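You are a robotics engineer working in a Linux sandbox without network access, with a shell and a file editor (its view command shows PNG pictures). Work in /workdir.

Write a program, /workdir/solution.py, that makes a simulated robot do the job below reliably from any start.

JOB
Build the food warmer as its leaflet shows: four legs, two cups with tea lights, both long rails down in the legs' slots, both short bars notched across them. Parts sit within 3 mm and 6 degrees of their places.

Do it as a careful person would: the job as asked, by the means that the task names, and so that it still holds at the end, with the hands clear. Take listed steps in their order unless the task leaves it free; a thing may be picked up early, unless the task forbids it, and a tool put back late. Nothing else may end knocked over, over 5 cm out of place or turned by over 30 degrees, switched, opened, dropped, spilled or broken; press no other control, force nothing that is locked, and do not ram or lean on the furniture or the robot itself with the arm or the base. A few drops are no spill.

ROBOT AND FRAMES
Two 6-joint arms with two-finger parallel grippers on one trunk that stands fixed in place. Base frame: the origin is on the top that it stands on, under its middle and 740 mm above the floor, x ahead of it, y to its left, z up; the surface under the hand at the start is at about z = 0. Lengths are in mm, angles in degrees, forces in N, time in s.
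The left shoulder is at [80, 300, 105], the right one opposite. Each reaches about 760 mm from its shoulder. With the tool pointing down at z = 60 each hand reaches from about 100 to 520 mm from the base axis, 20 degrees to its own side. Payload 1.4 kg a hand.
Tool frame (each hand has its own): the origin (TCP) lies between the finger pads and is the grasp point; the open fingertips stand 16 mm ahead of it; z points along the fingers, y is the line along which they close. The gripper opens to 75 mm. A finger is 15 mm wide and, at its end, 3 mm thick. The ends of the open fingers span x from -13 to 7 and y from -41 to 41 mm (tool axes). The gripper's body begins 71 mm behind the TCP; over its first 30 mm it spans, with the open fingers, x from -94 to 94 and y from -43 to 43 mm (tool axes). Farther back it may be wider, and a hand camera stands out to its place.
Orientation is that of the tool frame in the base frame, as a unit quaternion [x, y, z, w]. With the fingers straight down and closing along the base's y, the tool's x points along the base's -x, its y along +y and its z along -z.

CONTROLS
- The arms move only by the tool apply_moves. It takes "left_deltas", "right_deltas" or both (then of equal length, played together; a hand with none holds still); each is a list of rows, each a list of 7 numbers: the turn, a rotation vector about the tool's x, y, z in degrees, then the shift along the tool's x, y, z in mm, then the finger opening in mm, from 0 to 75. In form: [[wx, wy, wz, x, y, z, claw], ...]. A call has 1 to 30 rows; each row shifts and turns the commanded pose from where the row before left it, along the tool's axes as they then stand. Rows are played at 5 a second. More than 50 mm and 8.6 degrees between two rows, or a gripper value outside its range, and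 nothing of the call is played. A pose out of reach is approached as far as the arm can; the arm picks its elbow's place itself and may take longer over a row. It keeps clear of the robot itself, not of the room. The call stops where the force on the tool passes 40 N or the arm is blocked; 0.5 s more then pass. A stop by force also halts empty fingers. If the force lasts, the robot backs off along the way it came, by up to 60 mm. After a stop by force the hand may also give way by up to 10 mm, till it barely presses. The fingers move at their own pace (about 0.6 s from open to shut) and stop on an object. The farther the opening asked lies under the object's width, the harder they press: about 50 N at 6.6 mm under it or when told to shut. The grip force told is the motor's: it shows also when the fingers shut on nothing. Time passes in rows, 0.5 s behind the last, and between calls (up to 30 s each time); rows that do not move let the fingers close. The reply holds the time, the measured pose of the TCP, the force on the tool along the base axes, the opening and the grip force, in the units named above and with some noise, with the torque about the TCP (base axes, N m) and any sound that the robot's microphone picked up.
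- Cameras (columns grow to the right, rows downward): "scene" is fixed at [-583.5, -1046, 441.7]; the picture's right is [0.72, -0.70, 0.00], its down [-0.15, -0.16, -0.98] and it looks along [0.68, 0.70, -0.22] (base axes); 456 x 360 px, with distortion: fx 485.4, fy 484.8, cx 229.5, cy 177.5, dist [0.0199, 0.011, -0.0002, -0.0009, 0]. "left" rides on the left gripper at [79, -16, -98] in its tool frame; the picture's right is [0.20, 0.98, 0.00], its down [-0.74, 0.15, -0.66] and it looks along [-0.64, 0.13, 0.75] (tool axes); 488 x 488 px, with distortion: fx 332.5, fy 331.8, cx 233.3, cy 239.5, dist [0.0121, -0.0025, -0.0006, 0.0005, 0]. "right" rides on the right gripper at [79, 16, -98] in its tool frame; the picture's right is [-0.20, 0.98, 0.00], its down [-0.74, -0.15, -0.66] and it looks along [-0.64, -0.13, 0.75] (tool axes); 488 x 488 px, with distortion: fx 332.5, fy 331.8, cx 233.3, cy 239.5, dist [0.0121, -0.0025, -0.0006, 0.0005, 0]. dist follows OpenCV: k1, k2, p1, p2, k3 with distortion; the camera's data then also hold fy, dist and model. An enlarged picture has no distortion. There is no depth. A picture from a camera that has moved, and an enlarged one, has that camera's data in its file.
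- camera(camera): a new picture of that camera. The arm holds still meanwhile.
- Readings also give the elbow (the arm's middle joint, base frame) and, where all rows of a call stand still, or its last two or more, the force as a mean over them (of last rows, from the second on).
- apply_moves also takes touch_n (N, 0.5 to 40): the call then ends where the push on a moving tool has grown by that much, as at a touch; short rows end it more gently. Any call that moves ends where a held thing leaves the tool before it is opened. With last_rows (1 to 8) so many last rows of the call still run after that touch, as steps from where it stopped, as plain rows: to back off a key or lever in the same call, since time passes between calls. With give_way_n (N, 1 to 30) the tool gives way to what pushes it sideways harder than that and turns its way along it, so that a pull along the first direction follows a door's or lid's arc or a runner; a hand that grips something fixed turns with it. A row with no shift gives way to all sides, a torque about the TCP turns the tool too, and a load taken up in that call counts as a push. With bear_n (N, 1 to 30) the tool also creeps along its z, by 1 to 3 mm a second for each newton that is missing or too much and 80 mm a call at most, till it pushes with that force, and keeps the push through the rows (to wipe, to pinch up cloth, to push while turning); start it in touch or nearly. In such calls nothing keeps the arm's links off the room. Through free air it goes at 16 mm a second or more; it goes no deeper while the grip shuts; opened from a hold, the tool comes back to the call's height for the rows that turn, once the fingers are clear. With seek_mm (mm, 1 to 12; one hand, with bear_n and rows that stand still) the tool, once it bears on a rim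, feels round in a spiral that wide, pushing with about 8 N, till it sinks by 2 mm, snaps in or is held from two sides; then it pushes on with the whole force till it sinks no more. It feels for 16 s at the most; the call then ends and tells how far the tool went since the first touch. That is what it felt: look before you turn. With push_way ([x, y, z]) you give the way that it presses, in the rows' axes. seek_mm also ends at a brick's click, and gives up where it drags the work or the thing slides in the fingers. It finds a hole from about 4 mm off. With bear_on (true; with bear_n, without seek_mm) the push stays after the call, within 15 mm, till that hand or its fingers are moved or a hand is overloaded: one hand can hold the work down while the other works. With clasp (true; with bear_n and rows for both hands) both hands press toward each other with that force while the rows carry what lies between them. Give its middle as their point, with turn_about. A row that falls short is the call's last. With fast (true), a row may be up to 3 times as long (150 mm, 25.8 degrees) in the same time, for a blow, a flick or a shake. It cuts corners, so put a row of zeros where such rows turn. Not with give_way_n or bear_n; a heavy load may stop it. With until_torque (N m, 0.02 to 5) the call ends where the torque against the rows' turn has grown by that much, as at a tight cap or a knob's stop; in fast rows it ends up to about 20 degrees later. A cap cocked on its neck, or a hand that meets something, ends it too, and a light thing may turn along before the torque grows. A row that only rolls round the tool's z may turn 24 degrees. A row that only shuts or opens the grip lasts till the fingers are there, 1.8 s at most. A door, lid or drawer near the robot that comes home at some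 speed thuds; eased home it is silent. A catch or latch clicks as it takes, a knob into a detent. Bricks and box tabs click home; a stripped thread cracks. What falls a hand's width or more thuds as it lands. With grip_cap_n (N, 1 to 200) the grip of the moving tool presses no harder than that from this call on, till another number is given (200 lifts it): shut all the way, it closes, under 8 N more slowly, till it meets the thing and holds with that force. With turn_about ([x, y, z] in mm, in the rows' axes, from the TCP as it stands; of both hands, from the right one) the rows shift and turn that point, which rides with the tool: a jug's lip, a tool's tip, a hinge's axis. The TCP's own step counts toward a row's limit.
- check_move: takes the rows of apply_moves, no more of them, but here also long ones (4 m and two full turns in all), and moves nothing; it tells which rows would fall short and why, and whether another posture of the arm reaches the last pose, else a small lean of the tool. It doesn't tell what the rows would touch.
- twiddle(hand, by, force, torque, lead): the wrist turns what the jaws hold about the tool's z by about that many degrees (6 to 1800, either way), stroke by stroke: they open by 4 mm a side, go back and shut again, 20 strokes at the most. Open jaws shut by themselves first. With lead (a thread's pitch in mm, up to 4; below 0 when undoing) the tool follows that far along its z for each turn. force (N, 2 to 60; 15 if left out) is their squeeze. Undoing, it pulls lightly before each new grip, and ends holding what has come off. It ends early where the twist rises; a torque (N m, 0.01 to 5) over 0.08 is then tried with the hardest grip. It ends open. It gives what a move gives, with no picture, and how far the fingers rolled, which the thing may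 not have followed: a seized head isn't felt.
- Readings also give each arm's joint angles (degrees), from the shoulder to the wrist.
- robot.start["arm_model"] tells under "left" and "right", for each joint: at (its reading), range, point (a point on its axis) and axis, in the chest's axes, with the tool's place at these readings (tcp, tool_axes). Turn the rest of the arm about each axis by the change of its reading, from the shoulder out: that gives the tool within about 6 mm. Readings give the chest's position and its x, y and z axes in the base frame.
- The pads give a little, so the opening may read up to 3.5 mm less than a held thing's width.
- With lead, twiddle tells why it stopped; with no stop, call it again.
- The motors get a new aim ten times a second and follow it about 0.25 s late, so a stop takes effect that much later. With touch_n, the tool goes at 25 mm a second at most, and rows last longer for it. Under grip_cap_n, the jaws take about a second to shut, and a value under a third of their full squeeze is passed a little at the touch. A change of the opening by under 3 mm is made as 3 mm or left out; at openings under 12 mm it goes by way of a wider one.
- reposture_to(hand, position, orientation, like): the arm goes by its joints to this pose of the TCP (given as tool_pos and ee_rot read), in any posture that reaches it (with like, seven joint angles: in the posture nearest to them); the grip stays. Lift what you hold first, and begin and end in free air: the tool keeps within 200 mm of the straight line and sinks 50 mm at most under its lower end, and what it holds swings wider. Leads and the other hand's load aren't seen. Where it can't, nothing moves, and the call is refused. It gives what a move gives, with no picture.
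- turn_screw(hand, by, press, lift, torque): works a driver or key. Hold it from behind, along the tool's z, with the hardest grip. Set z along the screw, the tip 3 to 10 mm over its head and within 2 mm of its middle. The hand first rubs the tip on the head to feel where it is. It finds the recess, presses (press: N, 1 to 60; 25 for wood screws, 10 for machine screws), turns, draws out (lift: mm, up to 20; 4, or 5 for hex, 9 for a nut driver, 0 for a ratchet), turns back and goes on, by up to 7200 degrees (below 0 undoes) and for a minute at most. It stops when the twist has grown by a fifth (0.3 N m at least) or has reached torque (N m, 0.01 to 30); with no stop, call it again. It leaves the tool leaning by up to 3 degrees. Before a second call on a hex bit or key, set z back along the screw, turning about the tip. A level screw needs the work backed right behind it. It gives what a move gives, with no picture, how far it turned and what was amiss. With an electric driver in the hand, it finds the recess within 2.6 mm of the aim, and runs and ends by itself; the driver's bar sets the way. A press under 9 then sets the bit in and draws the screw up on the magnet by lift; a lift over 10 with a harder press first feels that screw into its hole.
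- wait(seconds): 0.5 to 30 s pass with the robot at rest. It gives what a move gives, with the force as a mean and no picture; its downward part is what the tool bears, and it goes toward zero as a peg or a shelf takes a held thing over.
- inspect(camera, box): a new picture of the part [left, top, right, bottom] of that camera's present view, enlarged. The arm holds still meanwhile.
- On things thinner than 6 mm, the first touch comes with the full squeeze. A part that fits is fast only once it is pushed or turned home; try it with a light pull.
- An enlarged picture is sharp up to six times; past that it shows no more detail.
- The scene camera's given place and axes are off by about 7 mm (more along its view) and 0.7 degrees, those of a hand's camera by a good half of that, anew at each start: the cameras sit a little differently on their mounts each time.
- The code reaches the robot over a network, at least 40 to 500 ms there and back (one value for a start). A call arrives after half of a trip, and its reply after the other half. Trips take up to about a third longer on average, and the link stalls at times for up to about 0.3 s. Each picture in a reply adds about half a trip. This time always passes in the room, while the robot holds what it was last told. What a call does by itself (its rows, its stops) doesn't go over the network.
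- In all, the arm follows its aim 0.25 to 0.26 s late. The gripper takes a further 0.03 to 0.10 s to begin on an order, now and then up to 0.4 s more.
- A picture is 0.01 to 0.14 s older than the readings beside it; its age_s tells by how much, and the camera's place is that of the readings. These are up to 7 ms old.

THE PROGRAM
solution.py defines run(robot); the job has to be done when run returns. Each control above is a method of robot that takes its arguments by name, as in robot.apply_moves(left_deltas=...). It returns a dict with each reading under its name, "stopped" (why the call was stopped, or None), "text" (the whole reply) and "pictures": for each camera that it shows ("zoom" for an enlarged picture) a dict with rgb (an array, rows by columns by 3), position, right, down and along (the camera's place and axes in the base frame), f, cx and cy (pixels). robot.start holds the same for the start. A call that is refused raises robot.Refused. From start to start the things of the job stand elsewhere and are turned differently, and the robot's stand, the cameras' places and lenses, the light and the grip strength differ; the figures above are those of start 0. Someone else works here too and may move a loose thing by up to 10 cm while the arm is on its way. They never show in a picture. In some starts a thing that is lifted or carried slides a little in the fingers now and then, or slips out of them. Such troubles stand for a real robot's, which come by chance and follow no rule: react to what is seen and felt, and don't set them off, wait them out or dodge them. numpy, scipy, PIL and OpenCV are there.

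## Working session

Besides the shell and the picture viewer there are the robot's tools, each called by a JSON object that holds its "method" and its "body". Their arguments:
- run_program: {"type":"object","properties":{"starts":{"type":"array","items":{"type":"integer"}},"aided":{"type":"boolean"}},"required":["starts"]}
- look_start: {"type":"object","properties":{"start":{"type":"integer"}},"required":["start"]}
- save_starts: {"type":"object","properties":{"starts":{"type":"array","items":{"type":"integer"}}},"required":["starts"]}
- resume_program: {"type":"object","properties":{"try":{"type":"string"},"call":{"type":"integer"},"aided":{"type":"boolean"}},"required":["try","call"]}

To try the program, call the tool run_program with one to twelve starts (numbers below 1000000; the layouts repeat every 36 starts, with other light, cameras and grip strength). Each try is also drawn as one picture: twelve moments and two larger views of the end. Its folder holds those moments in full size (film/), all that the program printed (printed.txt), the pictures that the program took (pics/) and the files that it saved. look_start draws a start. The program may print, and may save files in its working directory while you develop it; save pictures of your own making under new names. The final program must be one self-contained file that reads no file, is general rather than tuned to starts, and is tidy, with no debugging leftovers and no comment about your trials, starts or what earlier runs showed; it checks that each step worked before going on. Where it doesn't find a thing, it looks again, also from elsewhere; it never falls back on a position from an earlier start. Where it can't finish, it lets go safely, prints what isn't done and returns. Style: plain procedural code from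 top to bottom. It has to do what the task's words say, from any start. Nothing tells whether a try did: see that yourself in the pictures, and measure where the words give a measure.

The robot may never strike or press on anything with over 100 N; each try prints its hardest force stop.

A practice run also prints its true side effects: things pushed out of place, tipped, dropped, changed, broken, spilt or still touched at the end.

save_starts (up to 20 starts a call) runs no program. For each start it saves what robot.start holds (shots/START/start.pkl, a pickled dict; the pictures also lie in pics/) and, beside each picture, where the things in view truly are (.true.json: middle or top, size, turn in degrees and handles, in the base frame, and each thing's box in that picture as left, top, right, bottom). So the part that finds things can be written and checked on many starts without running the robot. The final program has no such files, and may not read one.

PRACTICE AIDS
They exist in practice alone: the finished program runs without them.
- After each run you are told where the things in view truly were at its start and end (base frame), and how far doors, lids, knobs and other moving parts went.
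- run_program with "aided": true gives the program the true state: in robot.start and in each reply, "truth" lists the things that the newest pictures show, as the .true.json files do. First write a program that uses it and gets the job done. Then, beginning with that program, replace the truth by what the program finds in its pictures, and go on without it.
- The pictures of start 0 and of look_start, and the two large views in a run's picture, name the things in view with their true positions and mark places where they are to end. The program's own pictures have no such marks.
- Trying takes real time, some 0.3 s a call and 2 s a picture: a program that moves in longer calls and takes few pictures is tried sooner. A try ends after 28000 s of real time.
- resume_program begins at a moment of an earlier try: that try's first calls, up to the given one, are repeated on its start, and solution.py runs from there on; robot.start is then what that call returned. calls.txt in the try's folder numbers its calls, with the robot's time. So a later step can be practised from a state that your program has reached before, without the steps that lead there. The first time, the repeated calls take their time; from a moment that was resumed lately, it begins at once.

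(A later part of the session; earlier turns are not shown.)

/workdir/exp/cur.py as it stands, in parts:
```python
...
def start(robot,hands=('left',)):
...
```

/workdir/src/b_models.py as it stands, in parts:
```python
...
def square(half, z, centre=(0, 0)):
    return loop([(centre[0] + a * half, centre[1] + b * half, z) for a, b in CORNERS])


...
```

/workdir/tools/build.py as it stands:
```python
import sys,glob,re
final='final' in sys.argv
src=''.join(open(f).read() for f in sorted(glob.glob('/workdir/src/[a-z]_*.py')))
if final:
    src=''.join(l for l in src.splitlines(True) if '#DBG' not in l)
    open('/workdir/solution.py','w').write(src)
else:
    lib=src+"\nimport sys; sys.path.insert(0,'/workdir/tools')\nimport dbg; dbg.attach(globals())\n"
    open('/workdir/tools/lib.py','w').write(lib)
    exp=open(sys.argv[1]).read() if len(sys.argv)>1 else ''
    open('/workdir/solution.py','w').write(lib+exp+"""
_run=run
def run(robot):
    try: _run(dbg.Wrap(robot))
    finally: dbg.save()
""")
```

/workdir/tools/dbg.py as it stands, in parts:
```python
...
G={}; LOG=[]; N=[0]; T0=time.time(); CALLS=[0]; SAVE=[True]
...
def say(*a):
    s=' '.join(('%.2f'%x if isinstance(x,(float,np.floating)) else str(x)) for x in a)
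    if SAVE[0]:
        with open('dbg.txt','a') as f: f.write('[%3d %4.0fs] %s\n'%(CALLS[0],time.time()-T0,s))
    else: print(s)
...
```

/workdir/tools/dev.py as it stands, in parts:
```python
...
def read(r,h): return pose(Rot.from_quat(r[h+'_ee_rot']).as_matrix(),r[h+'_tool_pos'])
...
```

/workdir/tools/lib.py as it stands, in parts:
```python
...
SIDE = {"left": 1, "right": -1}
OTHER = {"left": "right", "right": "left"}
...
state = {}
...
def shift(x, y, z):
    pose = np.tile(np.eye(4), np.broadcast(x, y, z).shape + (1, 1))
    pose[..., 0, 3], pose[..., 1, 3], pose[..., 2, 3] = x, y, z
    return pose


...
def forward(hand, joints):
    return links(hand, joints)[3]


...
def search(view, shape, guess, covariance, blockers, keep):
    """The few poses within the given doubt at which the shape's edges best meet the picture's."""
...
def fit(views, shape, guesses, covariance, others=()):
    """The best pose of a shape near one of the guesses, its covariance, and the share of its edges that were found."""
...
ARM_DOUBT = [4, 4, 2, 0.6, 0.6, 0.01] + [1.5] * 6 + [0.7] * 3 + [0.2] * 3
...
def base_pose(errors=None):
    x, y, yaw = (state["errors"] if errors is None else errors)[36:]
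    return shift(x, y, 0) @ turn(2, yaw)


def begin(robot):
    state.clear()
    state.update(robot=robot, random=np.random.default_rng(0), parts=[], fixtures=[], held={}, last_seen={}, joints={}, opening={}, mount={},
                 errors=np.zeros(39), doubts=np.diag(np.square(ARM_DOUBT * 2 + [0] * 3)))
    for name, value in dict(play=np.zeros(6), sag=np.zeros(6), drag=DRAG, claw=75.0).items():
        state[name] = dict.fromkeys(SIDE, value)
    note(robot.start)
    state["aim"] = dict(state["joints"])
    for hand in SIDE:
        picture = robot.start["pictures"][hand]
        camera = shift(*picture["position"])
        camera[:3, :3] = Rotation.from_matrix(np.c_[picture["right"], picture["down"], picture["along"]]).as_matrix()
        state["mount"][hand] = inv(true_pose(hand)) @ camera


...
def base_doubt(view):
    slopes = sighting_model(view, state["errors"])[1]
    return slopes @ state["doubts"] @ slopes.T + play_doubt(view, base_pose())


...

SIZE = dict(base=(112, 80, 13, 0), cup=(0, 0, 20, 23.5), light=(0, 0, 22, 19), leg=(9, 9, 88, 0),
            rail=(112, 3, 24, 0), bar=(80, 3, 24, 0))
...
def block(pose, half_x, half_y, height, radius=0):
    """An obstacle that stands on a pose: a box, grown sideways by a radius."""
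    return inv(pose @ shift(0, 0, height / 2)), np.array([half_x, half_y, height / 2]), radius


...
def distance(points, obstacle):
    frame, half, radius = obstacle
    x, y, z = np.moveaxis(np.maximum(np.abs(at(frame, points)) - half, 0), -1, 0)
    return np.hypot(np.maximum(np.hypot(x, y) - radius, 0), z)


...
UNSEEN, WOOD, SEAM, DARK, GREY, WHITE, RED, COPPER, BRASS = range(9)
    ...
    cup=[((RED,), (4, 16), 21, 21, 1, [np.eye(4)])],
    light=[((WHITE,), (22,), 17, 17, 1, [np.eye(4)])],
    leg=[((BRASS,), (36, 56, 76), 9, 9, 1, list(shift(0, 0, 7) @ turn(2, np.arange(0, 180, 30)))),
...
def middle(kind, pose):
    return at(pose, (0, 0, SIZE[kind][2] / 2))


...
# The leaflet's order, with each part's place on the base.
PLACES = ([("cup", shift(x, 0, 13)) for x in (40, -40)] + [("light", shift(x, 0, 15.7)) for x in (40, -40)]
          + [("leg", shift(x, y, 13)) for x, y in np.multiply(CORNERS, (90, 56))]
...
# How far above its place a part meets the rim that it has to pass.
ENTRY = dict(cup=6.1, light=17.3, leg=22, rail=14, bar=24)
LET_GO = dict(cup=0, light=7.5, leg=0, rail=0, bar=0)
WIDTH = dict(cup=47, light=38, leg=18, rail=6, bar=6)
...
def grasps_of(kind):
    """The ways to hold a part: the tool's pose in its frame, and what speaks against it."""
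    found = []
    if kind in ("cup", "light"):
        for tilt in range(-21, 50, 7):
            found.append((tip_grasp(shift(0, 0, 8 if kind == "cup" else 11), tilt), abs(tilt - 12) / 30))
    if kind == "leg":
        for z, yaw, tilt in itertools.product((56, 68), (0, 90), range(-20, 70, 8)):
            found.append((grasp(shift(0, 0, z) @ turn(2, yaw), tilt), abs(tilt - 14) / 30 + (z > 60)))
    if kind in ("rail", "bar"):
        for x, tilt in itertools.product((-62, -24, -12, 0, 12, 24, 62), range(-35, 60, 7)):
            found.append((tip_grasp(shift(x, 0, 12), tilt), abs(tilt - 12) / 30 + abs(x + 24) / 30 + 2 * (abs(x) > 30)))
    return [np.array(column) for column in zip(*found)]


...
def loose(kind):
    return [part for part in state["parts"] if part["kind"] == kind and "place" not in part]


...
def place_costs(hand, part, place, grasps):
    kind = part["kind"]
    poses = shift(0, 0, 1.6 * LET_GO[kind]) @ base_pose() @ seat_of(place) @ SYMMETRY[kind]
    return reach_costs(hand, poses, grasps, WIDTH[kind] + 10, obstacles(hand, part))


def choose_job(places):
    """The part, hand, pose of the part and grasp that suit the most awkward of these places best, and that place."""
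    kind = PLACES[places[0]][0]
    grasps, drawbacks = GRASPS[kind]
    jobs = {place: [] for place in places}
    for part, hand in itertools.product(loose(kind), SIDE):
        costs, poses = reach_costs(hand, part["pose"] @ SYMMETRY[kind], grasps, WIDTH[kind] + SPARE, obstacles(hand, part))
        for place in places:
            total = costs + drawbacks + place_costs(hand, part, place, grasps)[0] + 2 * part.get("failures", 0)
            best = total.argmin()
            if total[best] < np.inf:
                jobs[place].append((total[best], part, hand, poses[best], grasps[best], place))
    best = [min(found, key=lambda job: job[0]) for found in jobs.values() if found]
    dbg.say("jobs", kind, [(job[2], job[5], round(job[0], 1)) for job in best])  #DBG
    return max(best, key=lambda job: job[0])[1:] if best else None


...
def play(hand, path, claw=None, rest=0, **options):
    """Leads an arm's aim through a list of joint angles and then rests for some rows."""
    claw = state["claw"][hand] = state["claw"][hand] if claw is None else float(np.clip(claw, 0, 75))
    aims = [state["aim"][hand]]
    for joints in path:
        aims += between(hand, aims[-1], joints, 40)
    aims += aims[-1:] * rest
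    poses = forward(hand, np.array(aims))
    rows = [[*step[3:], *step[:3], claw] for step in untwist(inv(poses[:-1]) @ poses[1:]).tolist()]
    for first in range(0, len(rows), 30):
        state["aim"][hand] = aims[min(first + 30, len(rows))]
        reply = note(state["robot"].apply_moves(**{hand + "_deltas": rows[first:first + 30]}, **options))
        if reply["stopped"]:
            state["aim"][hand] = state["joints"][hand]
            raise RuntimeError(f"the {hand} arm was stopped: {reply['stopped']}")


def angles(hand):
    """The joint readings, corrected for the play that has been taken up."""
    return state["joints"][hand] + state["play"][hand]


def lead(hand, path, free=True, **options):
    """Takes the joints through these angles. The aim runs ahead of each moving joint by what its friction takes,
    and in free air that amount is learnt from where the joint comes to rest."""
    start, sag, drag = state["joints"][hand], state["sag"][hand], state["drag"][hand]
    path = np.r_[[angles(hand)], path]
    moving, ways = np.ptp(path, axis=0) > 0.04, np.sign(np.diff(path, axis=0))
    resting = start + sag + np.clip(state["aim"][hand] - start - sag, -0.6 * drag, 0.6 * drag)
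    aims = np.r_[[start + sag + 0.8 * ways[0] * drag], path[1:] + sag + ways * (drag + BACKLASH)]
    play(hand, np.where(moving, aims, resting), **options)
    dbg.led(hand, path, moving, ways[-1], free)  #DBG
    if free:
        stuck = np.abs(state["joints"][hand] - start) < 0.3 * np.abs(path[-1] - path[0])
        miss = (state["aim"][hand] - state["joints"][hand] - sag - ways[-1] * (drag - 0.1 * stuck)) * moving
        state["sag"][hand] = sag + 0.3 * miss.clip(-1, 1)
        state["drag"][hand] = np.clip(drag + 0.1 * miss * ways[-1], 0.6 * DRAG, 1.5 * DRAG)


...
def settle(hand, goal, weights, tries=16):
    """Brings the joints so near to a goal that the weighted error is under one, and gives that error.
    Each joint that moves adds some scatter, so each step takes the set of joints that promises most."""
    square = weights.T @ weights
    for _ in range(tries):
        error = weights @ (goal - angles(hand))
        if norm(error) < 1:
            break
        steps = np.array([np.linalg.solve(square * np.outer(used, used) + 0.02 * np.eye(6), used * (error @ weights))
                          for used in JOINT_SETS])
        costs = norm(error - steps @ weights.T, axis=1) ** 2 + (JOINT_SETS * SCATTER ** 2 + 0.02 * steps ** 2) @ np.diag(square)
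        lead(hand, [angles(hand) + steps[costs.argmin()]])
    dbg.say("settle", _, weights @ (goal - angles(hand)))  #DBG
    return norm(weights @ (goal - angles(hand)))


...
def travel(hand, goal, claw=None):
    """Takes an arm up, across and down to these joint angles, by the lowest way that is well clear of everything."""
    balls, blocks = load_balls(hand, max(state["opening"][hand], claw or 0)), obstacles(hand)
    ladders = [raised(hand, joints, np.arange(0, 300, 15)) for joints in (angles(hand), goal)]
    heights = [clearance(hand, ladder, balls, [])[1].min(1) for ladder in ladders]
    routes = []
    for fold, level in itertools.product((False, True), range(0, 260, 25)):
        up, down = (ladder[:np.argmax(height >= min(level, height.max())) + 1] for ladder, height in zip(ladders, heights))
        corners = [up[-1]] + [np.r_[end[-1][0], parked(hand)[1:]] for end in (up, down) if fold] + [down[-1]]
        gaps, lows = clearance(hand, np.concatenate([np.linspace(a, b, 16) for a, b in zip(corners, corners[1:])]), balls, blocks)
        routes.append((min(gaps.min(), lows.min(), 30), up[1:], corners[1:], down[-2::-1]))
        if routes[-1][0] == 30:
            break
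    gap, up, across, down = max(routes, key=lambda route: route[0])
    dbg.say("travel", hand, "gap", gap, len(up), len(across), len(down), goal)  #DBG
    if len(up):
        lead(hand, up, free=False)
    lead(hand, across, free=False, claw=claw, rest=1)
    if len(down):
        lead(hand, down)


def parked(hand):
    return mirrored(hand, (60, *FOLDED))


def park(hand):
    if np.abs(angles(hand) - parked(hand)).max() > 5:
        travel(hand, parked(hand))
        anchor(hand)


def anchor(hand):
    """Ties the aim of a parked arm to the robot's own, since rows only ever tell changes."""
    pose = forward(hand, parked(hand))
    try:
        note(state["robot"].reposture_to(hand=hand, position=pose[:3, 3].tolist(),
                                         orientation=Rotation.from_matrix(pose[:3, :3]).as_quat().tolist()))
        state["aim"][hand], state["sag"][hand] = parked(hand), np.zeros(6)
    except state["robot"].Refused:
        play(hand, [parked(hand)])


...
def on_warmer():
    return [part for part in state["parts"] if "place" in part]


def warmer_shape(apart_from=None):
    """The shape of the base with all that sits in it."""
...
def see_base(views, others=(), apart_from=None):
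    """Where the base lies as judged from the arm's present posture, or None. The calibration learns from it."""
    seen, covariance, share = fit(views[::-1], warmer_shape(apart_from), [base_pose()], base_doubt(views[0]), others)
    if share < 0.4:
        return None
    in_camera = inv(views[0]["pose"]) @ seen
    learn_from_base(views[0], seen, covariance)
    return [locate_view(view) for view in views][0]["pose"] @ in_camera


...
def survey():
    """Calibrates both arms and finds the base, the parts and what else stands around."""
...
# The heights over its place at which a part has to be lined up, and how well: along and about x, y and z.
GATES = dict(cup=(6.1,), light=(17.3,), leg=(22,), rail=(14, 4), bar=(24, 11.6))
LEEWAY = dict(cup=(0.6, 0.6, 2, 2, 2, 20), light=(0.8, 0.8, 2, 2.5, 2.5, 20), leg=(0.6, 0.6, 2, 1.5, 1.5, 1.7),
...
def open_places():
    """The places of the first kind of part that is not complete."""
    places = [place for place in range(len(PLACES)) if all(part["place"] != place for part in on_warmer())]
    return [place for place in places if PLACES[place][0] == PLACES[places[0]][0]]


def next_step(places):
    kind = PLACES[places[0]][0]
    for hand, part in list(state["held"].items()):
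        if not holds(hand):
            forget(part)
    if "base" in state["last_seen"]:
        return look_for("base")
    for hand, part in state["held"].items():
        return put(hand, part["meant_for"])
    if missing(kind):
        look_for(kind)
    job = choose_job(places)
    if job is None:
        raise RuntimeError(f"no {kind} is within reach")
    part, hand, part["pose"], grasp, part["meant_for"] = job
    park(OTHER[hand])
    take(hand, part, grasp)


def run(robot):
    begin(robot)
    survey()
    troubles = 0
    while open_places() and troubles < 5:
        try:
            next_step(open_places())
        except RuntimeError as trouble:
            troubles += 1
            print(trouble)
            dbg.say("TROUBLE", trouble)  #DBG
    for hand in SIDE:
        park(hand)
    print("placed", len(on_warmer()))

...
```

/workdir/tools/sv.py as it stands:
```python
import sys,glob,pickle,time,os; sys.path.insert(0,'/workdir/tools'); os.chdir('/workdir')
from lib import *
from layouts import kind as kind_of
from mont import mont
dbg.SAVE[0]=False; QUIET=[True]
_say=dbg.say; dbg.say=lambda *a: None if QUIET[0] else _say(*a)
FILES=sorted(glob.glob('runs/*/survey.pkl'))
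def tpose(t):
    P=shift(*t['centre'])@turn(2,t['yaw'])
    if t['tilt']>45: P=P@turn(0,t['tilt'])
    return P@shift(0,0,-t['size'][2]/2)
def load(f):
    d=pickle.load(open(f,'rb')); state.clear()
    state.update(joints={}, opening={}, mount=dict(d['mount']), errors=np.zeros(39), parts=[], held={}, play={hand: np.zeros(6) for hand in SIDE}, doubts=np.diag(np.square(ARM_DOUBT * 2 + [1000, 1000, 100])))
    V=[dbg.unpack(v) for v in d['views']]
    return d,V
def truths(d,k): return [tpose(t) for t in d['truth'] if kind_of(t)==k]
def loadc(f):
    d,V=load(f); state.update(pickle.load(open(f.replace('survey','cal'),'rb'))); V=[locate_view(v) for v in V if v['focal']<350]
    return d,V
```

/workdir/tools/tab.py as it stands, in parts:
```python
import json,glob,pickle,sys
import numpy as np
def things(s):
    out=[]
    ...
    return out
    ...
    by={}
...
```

```bash
cd /workdir && python - <<'E'
import pickle,numpy as np
np.set_printoptions(precision=1,suppress=True,linewidth=190)
for s in (0,3,7):
    d=pickle.load(open(f'runs/020_start{s}/log.pkl','rb')); LED=d['led']; LOG={l['call']:l for l in d['log']}
    i=next(i for i,l in enumerate(LED) if np.abs(l['sag']).max()>1.9)
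    print('==',s,LED[i]['call'])
    for l in LED[max(i-12,0):i+3]:
        r=LOG[l['call']]['r']
        print(l['call'],l['hand'][0],l['n'],int(l['free']),'end',l['end'],'q-end',l['q']-l['end'],'aim-q',l['aim']-l['q'],'sag',l['sag'],r[l['hand']+'_wrist_force'],[t[:150] for t in r['text'].split('\n') if ':' not in t[:22] and 'allow' not in t])
E
```

```text
== 0 326
308 l 2 0 end [ -31.6   17.5  -13.3   81.   -11.8 -104.6] q-end [-1.   0.8  0.7 -1.2  0.   1.2] aim-q [ 0.2  0.8 -1.6 -0.3  1.1 -0.2] sag [0. 0. 0. 0. 0. 0.] [-2.6, 2.2, -2.7] []
311 l 2 0 end [-73.1  13.7  -0.7  76.3  31.3  89.7] q-end [-0.3 -0.2  0.  -0.5 -0.2 -0.1] aim-q [-0.4 -1.4  0.9 -1.   1.3  1.1] sag [0. 0. 0. 0. 0. 0.] [1.1, -3.4, 1.7] []
313 l 2 0 end [-29.4  11.8 -12.3  81.4 -17.5  12.9] q-end [ 0.2 -0.3  0.7 -0.1  0.3 -0.3] aim-q [ 0.6 -1.3 -1.6  1.6 -1.4 -0.7] sag [0. 0. 0. 0. 0. 0.] [0.1, -0.7, -2.6] []
315 r 2 0 end [ 52.2  40.8 -39.6  75.4  -0.7  -3.5] q-end [-7.9 -5.7  5.2 -0.4  2.1  9.1] aim-q [  8.6   7.4  -6.2  -1.   -3.2 -10.2] sag [0. 0. 0. 0. 0. 0.] [-5.1, -5.0, -2.8] ['right hand out of reach, approached as far as the arm can: row 27 (row 27: the arm would meet the other arm; short by 4.0 mm and 1.0 degrees)', 'the right forearm leant on something, up to 5 N']
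316 r 3 1 end [ 52.2  39.3 -30.2  67.5  -0.7  -3.5] q-end [-8.2 -5.6  3.2  1.1  1.8  9.5] aim-q [ 8.2  3.8 -2.2 -2.5 -1.8 -9.5] sag [0. 0. 0. 0. 0. 0.] [3.5, 4.9, 1.1] []
319 r 14 0 end [ 52.6  38.5 -24.2  62.   -1.1  -3.4] q-end [-8.4 -6.5  4.1  1.   1.5  9.8] aim-q [  9.5   8.   -3.7  -2.8  -2.8 -11.2] sag [ 0.3  0.3 -0.3 -0.3 -0.3 -0.3] [-3.2, -3.6, -2.2] ['right hand out of reach, approached as far as the arm can: row 14 (row 14: the arm would meet the other arm; short by 4.0 mm and 1.0 degrees)']
320 r 2 1 end [ 51.   37.5 -22.5  60.4   0.4   6.4] q-end [-8.4 -6.3  4.   0.5  0.2  8.5] aim-q [ 9.4  7.7 -5.1 -2.3 -1.2 -9.2] sag [ 0.3  0.3 -0.3 -0.3 -0.3 -0.3] [-4.3, -4.2, -3.1] []
321 r 2 1 end [ 50.2  35.1 -18.5  56.9   0.5  14.7] q-end [-7.  -5.1  3.7  0.3  0.2  9.1] aim-q [ 8.7  7.5 -5.  -2.3 -0.9 -9.9] sag [ 0.6  0.6 -0.6 -0.5 -0.3 -0.3] [-3.8, -2.8, -2.3] []
322 r 2 1 end [ 49.3  33.  -14.7  53.6   0.6  23.7] q-end [-6.7 -5.3  2.9  0.9  0.1  9. ] aim-q [ 8.6  8.3 -4.1 -3.  -0.9 -9.7] sag [ 0.9  0.9 -0.6 -0.6 -0.3 -0.3] [-3.1, -2.9, -0.8] []
323 r 2 1 end [ 48.4  31.3 -11.9  51.1   0.6  32.6] q-end [-6.6 -5.2  3.8 -0.1  0.1  8.9] aim-q [ 8.9  8.4 -5.  -2.4 -0.9 -9.7] sag [ 1.2  1.2 -0.6 -0.8 -0.3 -0.3] [-2.8, -2.4, -1.4] []
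324 r 2 1 end [47.5 29.1 -8.1 47.8  0.6 41.4] q-end [-6.4 -5.8  4.3 -0.4  0.1  9. ] aim-q [ 9.   9.4 -5.5 -2.1 -0.9 -9.7] sag [ 1.5  1.5 -0.6 -0.8 -0.3 -0.3] [-2.4, -1.9, 0.4] []
325 r 2 1 end [46.7 26.6 -3.9 44.1  0.6 50.3] q-end [-5.6 -5.2  3.9 -0.  -0.1  9.6] aim-q [  8.5   9.1  -5.1  -2.4  -0.7 -10.4] sag [ 1.8  1.8 -0.6 -0.7 -0.3 -0.3] [-0.3, -1.8, 0.2] []
326 r 2 1 end [45.8 24.4  0.  40.7  0.6 59.8] q-end [-5.4 -4.7  3.5  0.8 -0.3  9.5] aim-q [  8.5   8.8  -4.7  -3.2  -0.5 -10.3] sag [ 2.1  2.1 -0.6 -0.7 -0.3 -0.3] [-2.5, -2.6, -0.3] []
327 r 2 1 end [44.9 22.4  3.5 37.6  0.4 69.2] q-end [-5.  -4.1  2.9  0.7 -0.1  9.6] aim-q [  8.4   8.6  -4.2  -3.5  -0.5 -10.4] sag [ 2.4  2.4 -0.6 -1.  -0.3 -0.3] [-2.3, -1.1, 0.9] []
328 r 2 1 end [44.  22.9  2.4 38.4  0.4 78.7] q-end [-5.  -4.1  4.4 -0.3 -0.2  9.4] aim-q [  8.7   8.9  -6.1  -2.1  -0.4 -10.1] sag [ 2.7  2.7 -0.6 -1.3 -0.3 -0.3] [-3.4, -3.6, -1.3] []
== 3 244
230 l 3 1 end [-50.   27.  -11.3  62.1   2.8 -19.3] q-end [ 0.1  0.1 -0.1  0.5  0.1 -0.2] aim-q [-0.2  0.9  1.  -2.   0.1  0.1] sag [-0.1 -0.4 -0.2 -0.3  0.1 -0.2] [0.5, -1.1, 1.7] []
233 l 5 0 end [-49.7  26.8  -6.1  57.5   2.  -19.2] q-end [ 0.2 -0.5 -1.1  1.  -0.   0.1] aim-q [ 0.3 -1.4  2.  -2.7 -1.   0.7] sag [-0.1 -0.4 -0.1 -0.5  0.1 -0.1] [2.6, -4.5, 3.1] []
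234 l 2 1 end [-49.6  27.5  -7.2  58.5   2.  -20.1] q-end [ 0.2 -1.3  0.4 -0.5 -0.1  0.4] aim-q [ 0.2  2.3  0.2 -0.8 -0.5 -1.4] sag [-0.1 -0.4 -0.1 -0.5  0.1 -0.1] [-4.1, 4.9, 3.3] []
235 l 2 1 end [-49.6  27.3  -6.9  58.1   1.5 -18.2] q-end [ 0.2 -1.  -0.  -0.1  0.  -0.2] aim-q [ 0.2  2.5  0.2 -0.7 -1.   0.9] sag [-0.1 -0.1 -0.1 -0.5  0.1 -0.3] [-2.8, 1.9, 2.8] []
236 l 2 1 end [-49.6  27.3  -6.9  58.1   1.7 -18.7] q-end [ 0.1 -1.  -0.  -0.1 -0.1  0.3] aim-q [ 0.2  2.9  0.2 -0.7 -0.6 -1.4] sag [-0.1  0.2 -0.1 -0.5  0.1 -0.2] [-3.2, 4.6, 5.8] []
237 l 2 1 end [-49.6  27.3  -6.9  58.    1.2 -16.7] q-end [ 0.1 -0.8 -0.2 -0.   0.1 -0.4] aim-q [ 0.2  3.1  0.4 -0.7 -1.1  1.1] sag [-0.1  0.5 -0.1 -0.5  0.1 -0.3] [-4.7, 4.3, 6.2] []
238 l 2 1 end [-49.6  27.4  -7.1  58.    0.6 -14.1] q-end [ 0.1 -0.4 -0.8  0.4  0.1 -0.3] aim-q [ 0.2  3.1  1.1 -1.2 -1.2  1.2] sag [-0.1  0.8 -0.1 -0.5  0.  -0.1] [-4.1, 5.1, 6.8] []
239 l 2 1 end [-49.6  27.9  -7.8  58.8   0.8 -14.9] q-end [ 0.2 -0.7 -0.3 -0.1 -0.2  0.3] aim-q [ 0.1  3.6  0.8  0.8 -0.6 -1.4] sag [-0.1  0.9 -0.1 -0.5 -0.  -0. ] [-3.2, 4.4, 8.1] []
240 l 2 1 end [-49.6  28.1  -8.1  59.1   0.7 -14.5] q-end [ 0.2 -0.5 -0.6  0.2 -0.2 -0.3] aim-q [ 0.1  3.8  1.   0.6 -0.5 -0.5] sag [-0.1  1.2 -0.1 -0.4 -0.  -0.1] [-2.9, 4.0, 8.3] []
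241 l 2 1 end [-49.5  28.4  -8.7  59.6   0.6 -14.4] q-end [ 0.1 -0.5 -0.7  0.3  0.   0.1] aim-q [ 0.2  3.9  1.2  0.5 -0.6  0.9] sag [-0.1  1.3 -0.1 -0.5 -0.  -0.1] [-3.3, 3.6, 9.2] []
242 l 2 1 end [-49.5  28.9  -9.3  60.2   0.6 -14.4] q-end [ 0.1 -0.6 -0.4 -0.  -0.1  0.5] aim-q [ 0.2  4.2  0.8  0.7 -0.5  0.1] sag [-0.1  1.5 -0.1 -0.5 -0.  -0.1] [-3.6, 4.1, 9.8] []
243 l 2 1 end [-49.5  29.1  -9.7  60.5   0.6 -14. ] q-end [ 0.1 -0.8 -0.2 -0.2  0.   0.1] aim-q [ 0.2  4.6  0.6  1.  -0.6  0.1] sag [-0.1  1.7 -0.1 -0.5 -0.  -0.1] [-2.4, 3.9, 10.2] []
244 l 2 1 end [-49.5  29.2  -9.8  60.7   0.6 -14. ] q-end [ 0.1 -0.3 -0.9  0.4 -0.   0.1] aim-q [ 0.2  4.3  1.3  0.5 -0.5  0.1] sag [-0.1  2.  -0.1 -0.4 -0.  -0.1] [-3.8, 4.5, 11.0] []
245 l 2 1 end [-49.5  29.7 -10.6  61.5   0.6 -14. ] q-end [ 0.1 -0.4 -0.7  0.3 -0.   0. ] aim-q [ 0.2  4.5  1.2  0.5 -0.5  0.2] sag [-0.1  2.1 -0.1 -0.5 -0.  -0.1] [-3.9, 3.5, 9.8] []
246 l 2 1 end [-49.5  30.2 -11.3  62.1   0.6 -14. ] q-end [ 0.1 -0.1 -1.2  0.6 -0.   0. ] aim-q [ 0.2  4.3  1.6  0.  -0.5  0.2] sag [-0.1  2.2 -0.1 -0.5 -0.  -0.1] [-2.9, 3.5, 11.4] []
== 7 183
166 l 2 0 end [-57.2  14.6 -11.7  78.5  11.9  93.5] q-end [-0.5  0.6 -0.2 -0.4  0.  -0.1] aim-q [-0.2  0.8 -0.9 -1.   1.1  1. ] sag [0. 0. 0. 0. 0. 0.] [-1.5, 4.9, -2.9] []
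168 l 2 0 end [-28.7   1.1   3.8  67.4 -17.4 -65.9] q-end [ 0.1  0.   0.3 -0.3  0.1 -0.2] aim-q [ 0.6 -1.4  0.8 -1.1 -1.3 -0.7] sag [0. 0. 0. 0. 0. 0.] [3.8, -2.2, 2.8] []
170 l 2 0 end [-67.5   8.5  -6.6  77.5  22.    8.3] q-end [-0.2  0.   0.5  0.  -0.2  0.1] aim-q [-0.5  1.4 -1.5  1.4  1.3  0.9] sag [0. 0. 0. 0. 0. 0.] [-0.5, 5.1, -3.3] []
172 r 2 0 end [ 53.9  32.1 -14.9  50.4  -0.5  -7.4] q-end [-9.7 -5.2  2.   2.8  2.  10.8] aim-q [ 10.4   6.8  -3.   -4.4  -3.2 -11.7] sag [0. 0. 0. 0. 0. 0.] [-4.3, -4.7, -2.0] ['right hand out of reach, approached as far as the arm can: row 27 (row 27: the arm would meet the other arm; short by 17.0 mm and 4.0 degrees)']
175 r 14 0 end [53.9 30.6 -9.  45.4 -0.4 -6.6] q-end [-10.2  -6.4   3.1   3.5   2.1  11.5] aim-q [ 10.9   8.1  -2.1  -5.1  -3.3 -12.4] sag [0. 0. 0. 0. 0. 0.] [-2.0, -1.9, 0.2] ['right hand out of reach, approached as far as the arm can: row 16 (row 16: the arm would meet the other arm; short by 4.0 mm and 1.0 degrees)']
176 r 2 1 end [52.  30.2 -8.2 44.4  1.6  4.8] q-end [-10.   -7.4   5.    2.1   0.4  10.8] aim-q [ 10.7   9.   -6.   -3.7  -1.  -11.1] sag [0. 0. 0. 0. 0. 0.] [-3.8, -4.6, -2.5] []
177 r 2 1 end [51.  29.6 -7.  43.1  1.9 15.5] q-end [-9.3 -7.1  4.3  1.6  0.4 10.7] aim-q [ 10.7   9.4  -6.1  -3.7  -0.9 -11.1] sag [ 0.3  0.3 -0.3 -0.3  0.   0. ] [-4.3, -3.6, -2.0] []
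178 r 2 1 end [49.9 29.2 -6.3 42.2  2.2 26.1] q-end [-9.2 -6.5  4.5  0.4  0.2 10.3] aim-q [ 10.9   9.2  -6.7  -3.   -0.7 -10.7] sag [ 0.6  0.6 -0.6 -0.6  0.   0. ] [-4.4, -3.3, -1.0] []
179 r 2 1 end [48.9 26.8 -1.8 37.8  2.3 36.3] q-end [-8.5 -6.1  4.1  1.3  0.1 10.7] aim-q [ 10.4   9.1  -5.9  -4.   -0.7 -11. ] sag [ 0.9  0.9 -0.9 -0.8  0.   0. ] [-4.3, -3.1, -1.2] []
180 r 2 1 end [48.  24.5  2.2 33.7  2.3 46.9] q-end [-8.  -5.8  3.9  1.3 -0.1 10.9] aim-q [ 10.3   9.   -5.8  -4.3  -0.4 -11.3] sag [ 1.2  1.2 -0.9 -1.1  0.   0. ] [-4.1, -2.8, -1.5] []
181 r 2 1 end [47.  22.3  6.2 29.7  2.3 57.7] q-end [-7.8 -6.3  3.7  1.5 -0.2 10.8] aim-q [ 10.4   9.8  -5.5  -4.8  -0.3 -11.2] sag [ 1.5  1.5 -0.9 -1.4  0.   0. ] [-1.9, -2.5, 0.0] []
182 r 2 1 end [46.1 20.3  9.8 26.   2.2 68.5] q-end [-7.4 -6.5  3.2  1.6 -0.3 11.3] aim-q [ 10.3  10.3  -5.   -5.2  -0.1 -11.6] sag [ 1.8  1.8 -0.9 -1.7  0.   0. ] [-1.5, -1.8, -0.1] []
183 r 2 1 end [45.3 18.6 13.  22.7  1.9 79.6] q-end [-6.8 -6.   3.   1.5 -0.5 11.2] aim-q [  9.9  10.2  -4.8  -5.4   0.3 -11.5] sag [ 2.1  2.1 -0.9 -2.   0.   0. ] [0.8, -0.8, 1.7] []
184 r 2 1 end [44.4 17.  15.9 19.7  1.6 90.7] q-end [-6.2 -5.1  3.3  1.7 -0.7 11.5] aim-q [  9.6   9.6  -5.1  -5.9   0.9 -11.8] sag [ 2.4  2.4 -0.9 -2.3  0.   0. ] [-2.3, -1.8, -0.5] []
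185 r 2 1 end [ 43.7  18.1  13.9  21.5   1.  102.1] q-end [-6.4 -5.4  4.6 -0.8 -0.1 11.3] aim-q [ 10.1  10.2  -7.1  -2.9   0.7 -11.6] sag [ 2.7  2.7 -0.9 -2.6  0.   0. ] [-4.1, -3.6, -1.5] []
```

```bash
cd /workdir && cat > tools/ed.py <<'E'
def sub(f,a,b):
    f='/workdir/src/'+f+'.py'; s=open(f).read(); assert s.count(a)==1,(f,s.count(a),a); open(f,'w').write(s.replace(a,b))
def func(f,name,new):
    import re
    f='/workdir/src/'+f+'.py'; s=open(f).read()
    m=re.search(r'^def %s\(.*?(?=^\S|\Z)'%name,s,re.S|re.M); assert m,(f,name)
    tail='\n\n\n' if m.end()<len(s) else '\n'
    open(f,'w').write(s[:m.start()]+(new.strip('\n')+tail if new.strip() else '')+s[m.end():])
E
python - <<'E'
import sys; sys.path.insert(0,'/workdir/tools')
from ed import *
sub('e_room','light=(0, 0, 22, 19)','light=(0, 0, 24, 19)')
sub('f_find','light=[((WHITE,), (22,),','light=[((WHITE,), (24,),')
sub('g_plan','shift(x, 0, 15.7)','shift(x, 0, 18)')
sub('g_plan','light=17.3, leg=22','light=15, leg=22')
sub('g_plan','LET_GO = dict(cup=0, light=7.5,','LET_GO = dict(cup=0, light=3,')
sub('g_plan','8 if kind == "cup" else 11','8 if kind == "cup" else 14')
sub('j_work','light=(17.3,)','light=(15,)')
sub('h_move','''        if reply["stopped"]:
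            state["aim"][hand] = state["joints"][hand]
            raise RuntimeError(f"the {hand} arm was stopped: {reply['stopped']}")''','''        if reply["stopped"] or "out of reach" in reply["text"] or np.abs(state["aim"][hand] - state["joints"][hand]).max() > 8:
            state["aim"][hand], state["sag"][hand] = state["joints"][hand], np.zeros(6)
            state["adrift"].add(hand)
            raise RuntimeError(f"the {hand} arm did not get through: {reply['stopped'] or 'it fell short'}")''')
sub('h_move','''        state["sag"][hand] = sag + 0.3 * miss.clip(-1, 1)''','''        state["sag"][hand] = np.clip(sag + 0.3 * miss.clip(-1, 1), -2.2, 2.2)''')
sub('h_move','''    square = weights.T @ weights
    for _ in range(tries):
        error = weights @ (goal - angles(hand))
        if norm(error) < 1:
            break
''','''    square, sag = weights.T @ weights, state["sag"][hand]
    for _ in range(tries):
        error = weights @ (goal - angles(hand))
        if norm(error) < 1:
            break
        if np.abs(state["sag"][hand] - sag).max() > 1.3:
            state["sag"][hand] = sag
            raise RuntimeError(f"something is in the way of the {hand} hand")
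''')
func('h_move','park','''
def park(hand):
    if hand in state["adrift"] or np.abs(angles(hand) - parked(hand)).max() > 5:
        travel(hand, parked(hand))
        anchor(hand)
''')
sub('h_move','''    pose = forward(hand, parked(hand))
    try:''','''    pose = forward(hand, parked(hand))
    state["adrift"].discard(hand)
    try:''')
sub('h_move','for fold, level in itertools.product((False, True), range(0, 260, 25)):','for fold, level in itertools.product((False, True), range(45, 260, 25)):')
sub('d_arm','''    state.update(robot=robot, random=np.random.default_rng(0), parts=[], fixtures=[], held={}, last_seen={}, joints={}, opening={}, mount={},
                 errors=''','''    state.update(robot=robot, random=np.random.default_rng(0), parts=[], fixtures=[], held={}, last_seen={}, adrift=set(),
                 joints={}, opening={}, mount={}, errors=''')
sub('d_arm','errors=np.zeros(39), doubts=np.diag(np.square(ARM_DOUBT * 2 + [0] * 3)))','errors=np.zeros(39), doubts=np.diag(np.square(ARM_DOUBT * 2 + [0] * 3)))')
sub('i_look','''    seen, covariance, share = fit(views[::-1], warmer_shape(apart_from), [base_pose()], base_doubt(views[0]), others)
    if share < 0.4:
        return None
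''','''    fits = []
    for widening in (1, 9):
        fits.append(fit(views[::-1], warmer_shape(apart_from), [base_pose()], widening * base_doubt(views[0]), others))
        if fits[0][2] > 0.55:
            break
    seen, covariance, share = max(fits, key=lambda result: result[2])
    if share < 0.35:
        return None
''')
sub('j_work','''    kind = part["kind"]
    costs, poses = place_costs''','''    kind = part["kind"]
    park(OTHER[hand])
    costs, poses = place_costs''')
sub('j_work','''    if "base" in state["last_seen"]:''','''    for hand in list(state["adrift"]):
        park(hand)
    if "base" in state["last_seen"]:''')
sub('j_work','''        try:
            next_step(open_places())''','''        dbg.checkpoint()  #DBG
        try:
            next_step(open_places())''')
sub('g_plan','''    for part, hand in itertools.product(loose(kind), SIDE):
        costs, poses''','''    in_the_way = [part for part in loose(kind) if distance(middle(kind, part["pose"]), block(base_pose(), 112, 80, 150)) < 5]
    for part, hand in itertools.product(in_the_way or loose(kind), SIDE):
        costs, poses''')
func('j_work','run','''
def work():
    troubles = 0
    while open_places() and troubles < 8:
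        dbg.checkpoint()  #DBG
        try:
            next_step(open_places())
        except RuntimeError as trouble:
            troubles += 1
            print(trouble)
            dbg.say("TROUBLE", trouble)  #DBG
    for hand in SIDE:
        park(hand)
    print("placed", len(on_warmer()))


def run(robot):
    begin(robot)
    survey()
    work()
''')
E
cat >> tools/dbg.py <<'E'
def checkpoint():
    st=G['g']['state']
    if not SAVE[0]: return
    os.makedirs('ck',exist_ok=True); say('CK',CALLS[0],'placed',len(G['g']['on_warmer']()),'held',[(h,p['kind']) for h,p in st['held'].items()])
    pickle.dump(dict(state={k:v for k,v in st.items() if k!='robot'},truth=TRUTH,calls=CALLS[0],n=N[0]),open('ck/%04d.pkl'%CALLS[0],'wb'))
def restore(robot,f):
    d=pickle.load(open(f,'rb')); st=G['g']['state']; st.clear(); st.update(d['state'],robot=robot); TRUTH[:]=d['truth']; CALLS[0]=d['calls']; N[0]=d['n']
E
cat > tools/lg.sh <<'E'
#!/bin/bash
# lg.sh RUNDIR [pattern]
grep -v candidate /workdir/runs/$1/dbg.txt | sed 's/ sd \[.*//; s/np.float64//g' | grep -E "${2:-.}" | cut -c1-${3:-140}
E
chmod +x tools/lg.sh; python tools/build.py && python tools/pl.py 0 4 26
```

```text
0 far346 vp[6, 6] cuR4 cuL4 liL6 liR6 leL3 leL2 leL2 leL2 raL3 raR3 baR3 baL3 1s
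4 far373 vp[0, 6] cuL4 cuL5 liL6 liL6 leL2 leL2 leL2 leL2 raL6 raL3 baL3 baL4 1s
26 far508 vp[6, 6] cuL5 cuL4 liL6 liL6 leL4 leL3 leL2 leL2 raL3 raL10 baL15 baL4 1s
```

{"method": "run_program", "body": {"starts": [0,3,7,10], "aided": true}}

```text
start 0: the program ran to its end; ended at 1164 s after 930 calls; force stops 0; side effects: warmer bar0 is still touched; picture: runs/021_start0/film.png
truly, at the start (base frame, mm): cast iron warmer base middle [347.0, 20.0, 18.0], turned -80.0 degrees; slotted brass leg middle [424.0, 292.0, 52.0], turned -104.0 degrees; slotted brass leg middle [486.0, 277.0, 52.0], turned -14.0 degrees; slotted brass leg middle [409.0, 230.0, 52.0], turned -14.0 degrees; slotted brass leg middle [471.0, 215.0, 52.0], turned -104.0 degrees; long steel rail middle [233.0, -299.0, 12.0], turned -96.0 degrees; short copper bar middle [139.0, -109.0, 12.0], turned -102.0 degrees; red candle cup middle [305.0, 284.0, 10.0], turned 53.0 degrees; tea light middle [156.0, 156.0, 12.0], turned 61.0 degrees; long steel rail middle [520.0, 27.0, 12.0], turned -79.0 degrees; short copper bar middle [350.0, -273.0, 20.0], turned -91.0 degrees; red candle cup middle [207.0, -82.0, 10.0], turned 89.0 degrees; tea light middle [317.0, 365.0, 12.0], turned 96.0 degrees; bar rack middle [370.0, -273.0, 9.0], turned -91.0 degrees; leg rack middle [447.0, 254.0, 14.0], turned -104.0 degrees; warmer leaflet middle [583.0, -315.0, 133.0], turned -90.0 degrees
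truly, at the end (base frame, mm): cast iron warmer base middle [347.0, 20.0, 18.0], turned -80.0 degrees; slotted brass leg middle [276.0, 98.0, 57.0], turned -80.0 degrees; slotted brass leg middle [308.0, -79.0, 57.0], turned -80.0 degrees; slotted brass leg middle [418.0, -59.0, 57.0], turned -80.0 degrees; slotted brass leg middle [386.0, 118.0, 57.0], turned -80.0 degrees; long steel rail middle [292.0, 9.0, 94.0], turned -80.0 degrees; short copper bar middle [233.0, 429.0, 311.0], turned 142.0 degrees; red candle cup middle [354.0, -20.0, 23.0], turned 3.0 degrees; tea light middle [341.0, 59.0, 30.0], turned 55.0 degrees; long steel rail middle [402.0, 29.0, 94.0], turned -80.0 degrees; short copper bar middle [350.0, -273.0, 20.0], turned -91.0 degrees; red candle cup middle [341.0, 59.0, 23.0], turned 115.0 degrees; tea light middle [353.0, -21.0, 30.0], turned 32.0 degrees; white nozzle middle [311.0, -486.0, 28.0], turned -90.0 degrees; square post middle [435.0, -545.0, 104.0], turned -90.0 degrees; nozzle cradle middle [321.0, -485.0, 14.0], turned -90.0 degrees
the base is no longer where it was
the base is no longer where it was
a leg does not sit in its place
a leg does not sit in its place
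a leg does not sit in its place
a rail does not sit in its place
the base is no longer where it was
the base is no longer where it was
placed 10

start 3: the program ran to its end; ended at 1943 s after 1499 calls; force stops 0; side effects: none; picture: runs/021_start3/film.png
truly, at the start (base frame, mm): cast iron warmer base middle [316.0, 23.0, 18.0], turned -89.0 degrees; slotted brass leg middle [423.0, 266.0, 52.0], turned -107.0 degrees; slotted brass leg middle [484.0, 247.0, 52.0], turned -17.0 degrees; slotted brass leg middle [404.0, 205.0, 52.0], turned -17.0 degrees; slotted brass leg middle [466.0, 186.0, 52.0], turned -107.0 degrees; long steel rail middle [373.0, -227.0, 20.0], turned -110.0 degrees; short copper bar middle [113.0, -136.0, 12.0], turned -90.0 degrees; red candle cup middle [308.0, 222.0, 10.0], turned -44.0 degrees; tea light middle [331.0, 312.0, 12.0], turned -158.0 degrees; long steel rail middle [410.0, -240.0, 20.0], turned -110.0 degrees; short copper bar middle [242.0, -353.0, 12.0], turned 30.0 degrees; red candle cup middle [475.0, 2.0, 10.0], turned 111.0 degrees; tea light middle [115.0, 31.0, 12.0], turned -59.0 degrees; leg rack middle [444.0, 226.0, 14.0], turned -107.0 degrees; bar rack middle [354.0, -220.0, 9.0], turned -110.0 degrees; warmer leaflet middle [583.0, -315.0, 133.0], turned -90.0 degrees
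truly, at the end (base frame, mm): cast iron warmer base middle [316.0, 23.0, 18.0], turned -89.0 degrees; slotted brass leg middle [371.0, 114.0, 57.0], turned -89.0 degrees; slotted brass leg middle [374.0, -67.0, 57.0], turned -89.0 degrees; slotted brass leg middle [262.0, -68.0, 57.0], turned -89.0 degrees; slotted brass leg middle [309.0, 110.0, 34.0], turned -88.0 degrees; long steel rail middle [373.0, 24.0, 94.0], turned -89.0 degrees; short copper bar middle [113.0, -136.0, 12.0], turned -90.0 degrees; red candle cup middle [316.0, 63.0, 23.0], turned -78.0 degrees; tea light middle [318.0, -18.0, 30.0], turned 172.0 degrees; long steel rail middle [261.0, 23.0, 73.0], turned -89.0 degrees; short copper bar middle [242.0, -353.0, 12.0], turned 30.0 degrees; red candle cup middle [318.0, -18.0, 23.0], turned 96.0 degrees; tea light middle [316.0, 64.0, 30.0], turned -33.0 degrees; white nozzle middle [311.0, -486.0, 28.0], turned -90.0 degrees; square post middle [435.0, -545.0, 104.0], turned -90.0 degrees; nozzle cradle middle [321.0, -485.0, 14.0], turned -90.0 degrees
a rail does not sit in its place
a rail does not sit in its place
a rail does not sit in its place
a rail does not sit in its place
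a rail does not sit in its place
a rail does not sit in its place
a rail does not sit in its place
a rail does not sit in its place
placed 9

start 7: the program crashed; ended at 891 s after 571 calls; force stops 0; side effects: warmer leg2 is still touched; picture: runs/021_start7/film.png
truly, at the start (base frame, mm): cast iron warmer base middle [342.0, 30.0, 18.0], turned -90.0 degrees; slotted brass leg middle [385.0, 272.0, 52.0], turned -67.0 degrees; slotted brass leg middle [444.0, 298.0, 52.0], turned 23.0 degrees; slotted brass leg middle [410.0, 214.0, 52.0], turned 23.0 degrees; slotted brass leg middle [469.0, 239.0, 52.0], turned -67.0 degrees; long steel rail middle [337.0, -244.0, 20.0], turned -70.0 degrees; short copper bar middle [262.0, -271.0, 20.0], turned -70.0 degrees; red candle cup middle [279.0, 222.0, 10.0], turned -139.0 degrees; tea light middle [303.0, 296.0, 12.0], turned 97.0 degrees; long steel rail middle [436.0, -254.0, 12.0], turned -92.0 degrees; short copper bar middle [211.0, 31.0, 12.0], turned -71.0 degrees; red candle cup middle [493.0, -36.0, 10.0], turned 154.0 degrees; tea light middle [134.0, -66.0, 12.0], turned 157.0 degrees; leg rack middle [427.0, 256.0, 14.0], turned -67.0 degrees; bar rack middle [318.0, -250.0, 9.0], turned -70.0 degrees; warmer leaflet middle [583.0, -315.0, 133.0], turned -90.0 degrees
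truly, at the end (base frame, mm): cast iron warmer base middle [342.0, 30.0, 18.0], turned -90.0 degrees; slotted brass leg middle [398.0, -60.0, 57.0], turned -90.0 degrees; slotted brass leg middle [255.0, 391.0, 363.0], turned -82.0 degrees; slotted brass leg middle [398.0, 120.0, 57.0], turned -90.0 degrees; long steel rail middle [337.0, -244.0, 20.0], turned -70.0 degrees; short copper bar middle [262.0, -271.0, 20.0], turned -70.0 degrees; red candle cup middle [341.0, -10.0, 23.0], turned 145.0 degrees; tea light middle [341.0, 69.0, 30.0], turned 68.0 degrees; long steel rail middle [436.0, -254.0, 12.0], turned -92.0 degrees; short copper bar middle [211.0, 31.0, 12.0], turned -71.0 degrees; red candle cup middle [342.0, 69.0, 23.0], turned -175.0 degrees; tea light middle [341.0, -11.0, 30.0], turned -172.0 degrees; white nozzle middle [311.0, -486.0, 28.0], turned -90.0 degrees; square post middle [435.0, -545.0, 104.0], turned -90.0 degrees; nozzle cradle middle [321.0, -485.0, 14.0], turned -90.0 degrees; bar rack middle [318.0, -250.0, 9.0], turned -70.0 degrees
a cup is no longer where it was
a leg does not sit in its place
something is in the way of the left hand
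something is in the way of the left hand
something is in the way of the left hand
something is in the way of the left hand
something is in the way of the left hand
the left arm did not get through: stopped in row 21 (left hand): the arm was blocked; the commanded pose is now the measured one
Traceback (most recent call last):
  File "solution.py", line 1485, in run
    try: _run(dbg.Wrap(robot))
         ~~~~^^^^^^^^^^^^^^^^^
  File "solution.py", line 1478, in run
    work()
    ~~~~^^
  File "solution.py", line 1471, in work
    park(hand)
    ~~~~^^^^^^
  File "solution.py", line 1028, in park
    travel(hand, parked(hand))
    ~~~~~~^^^^^^^^^^^^^^^^^^^^
  File "solution.py", line 1017, in travel
    lead(hand, across, free=False, claw=claw, rest=1)
    ~~~~^^^^^^^^^^^^^^^^^^^^^^^^^^^^^^^^^^^^^^^^^^^^^
  File "solution.py", line 949, in lead
    play(hand, np.where(moving, aims, resting), **options)
    ~~~~^^^^^^^^^^^^^^^^^^^^^^^^^^^^^^^^^^^^^^^^^^^^^^^^^^
  File "solution.py", line 933, in play
    raise RuntimeError(f"the {hand} arm did not get through: {reply['stopped'] or 'it fell short'}")
RuntimeError: the left arm did not get through: it fell short

start 10: the program ran to its end; ended at 1144 s after 939 calls; force stops 0; side effects: warmer rail1 is still touched; picture: runs/021_start10/film.png
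truly, at the start (base frame, mm): cast iron warmer base middle [367.0, 36.0, 18.0], turned 169.0 degrees; slotted brass leg middle [321.0, 249.0, 52.0], turned -85.0 degrees; slotted brass leg middle [385.0, 254.0, 52.0], turned 5.0 degrees; slotted brass leg middle [327.0, 185.0, 52.0], turned 5.0 degrees; slotted brass leg middle [391.0, 191.0, 52.0], turned -85.0 degrees; long steel rail middle [350.0, -216.0, 20.0], turned -66.0 degrees; short copper bar middle [161.0, -81.0, 12.0], turned -74.0 degrees; red candle cup middle [254.0, 238.0, 10.0], turned -174.0 degrees; tea light middle [178.0, 139.0, 12.0], turned -46.0 degrees; long steel rail middle [386.0, -200.0, 20.0], turned -66.0 degrees; short copper bar middle [174.0, -257.0, 12.0], turned -95.0 degrees; red candle cup middle [404.0, 329.0, 10.0], turned 160.0 degrees; tea light middle [265.0, 340.0, 12.0], turned -73.0 degrees; leg rack middle [356.0, 220.0, 14.0], turned -85.0 degrees; bar rack middle [332.0, -225.0, 9.0], turned -66.0 degrees; warmer leaflet middle [579.0, -291.0, 133.0], turned -91.0 degrees
truly, at the end (base frame, mm): cast iron warmer base middle [367.0, 36.0, 18.0], turned 169.0 degrees; slotted brass leg middle [446.0, -35.0, 57.0], turned -11.0 degrees; slotted brass leg middle [466.0, 75.0, 57.0], turned -10.0 degrees; slotted brass leg middle [269.0, -3.0, 57.0], turned 169.0 degrees; long steel rail middle [358.0, -19.0, 94.0], turned -10.0 degrees; short copper bar middle [161.0, -81.0, 12.0], turned -74.0 degrees; red candle cup middle [406.0, 28.0, 23.0], turned 146.0 degrees; tea light middle [405.0, 27.0, 30.0], turned -41.0 degrees; long steel rail middle [241.0, 422.0, 287.0], turned 125.0 degrees; short copper bar middle [174.0, -257.0, 12.0], turned -95.0 degrees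; red candle cup middle [328.0, 44.0, 23.0], turned 59.0 degrees; tea light middle [329.0, 44.0, 30.0], turned -129.0 degrees; white nozzle middle [311.0, -486.0, 28.0], turned -90.0 degrees; square post middle [435.0, -545.0, 104.0], turned -90.0 degrees; nozzle cradle middle [321.0, -485.0, 14.0], turned -90.0 degrees; round plunger rod middle [435.0, -595.0, 72.0], turned -90.0 degrees
a leg does not sit in its place
a leg does not sit in its place
a rail does not sit in its place
a rail does not sit in its place
a rail does not sit in its place
the left arm did not get through: stopped in row 10 (left hand): the held thing left the tool; the commanded pose is now the measured one
the fingers missed a rail
something is in the way of the left hand
placed 8
```

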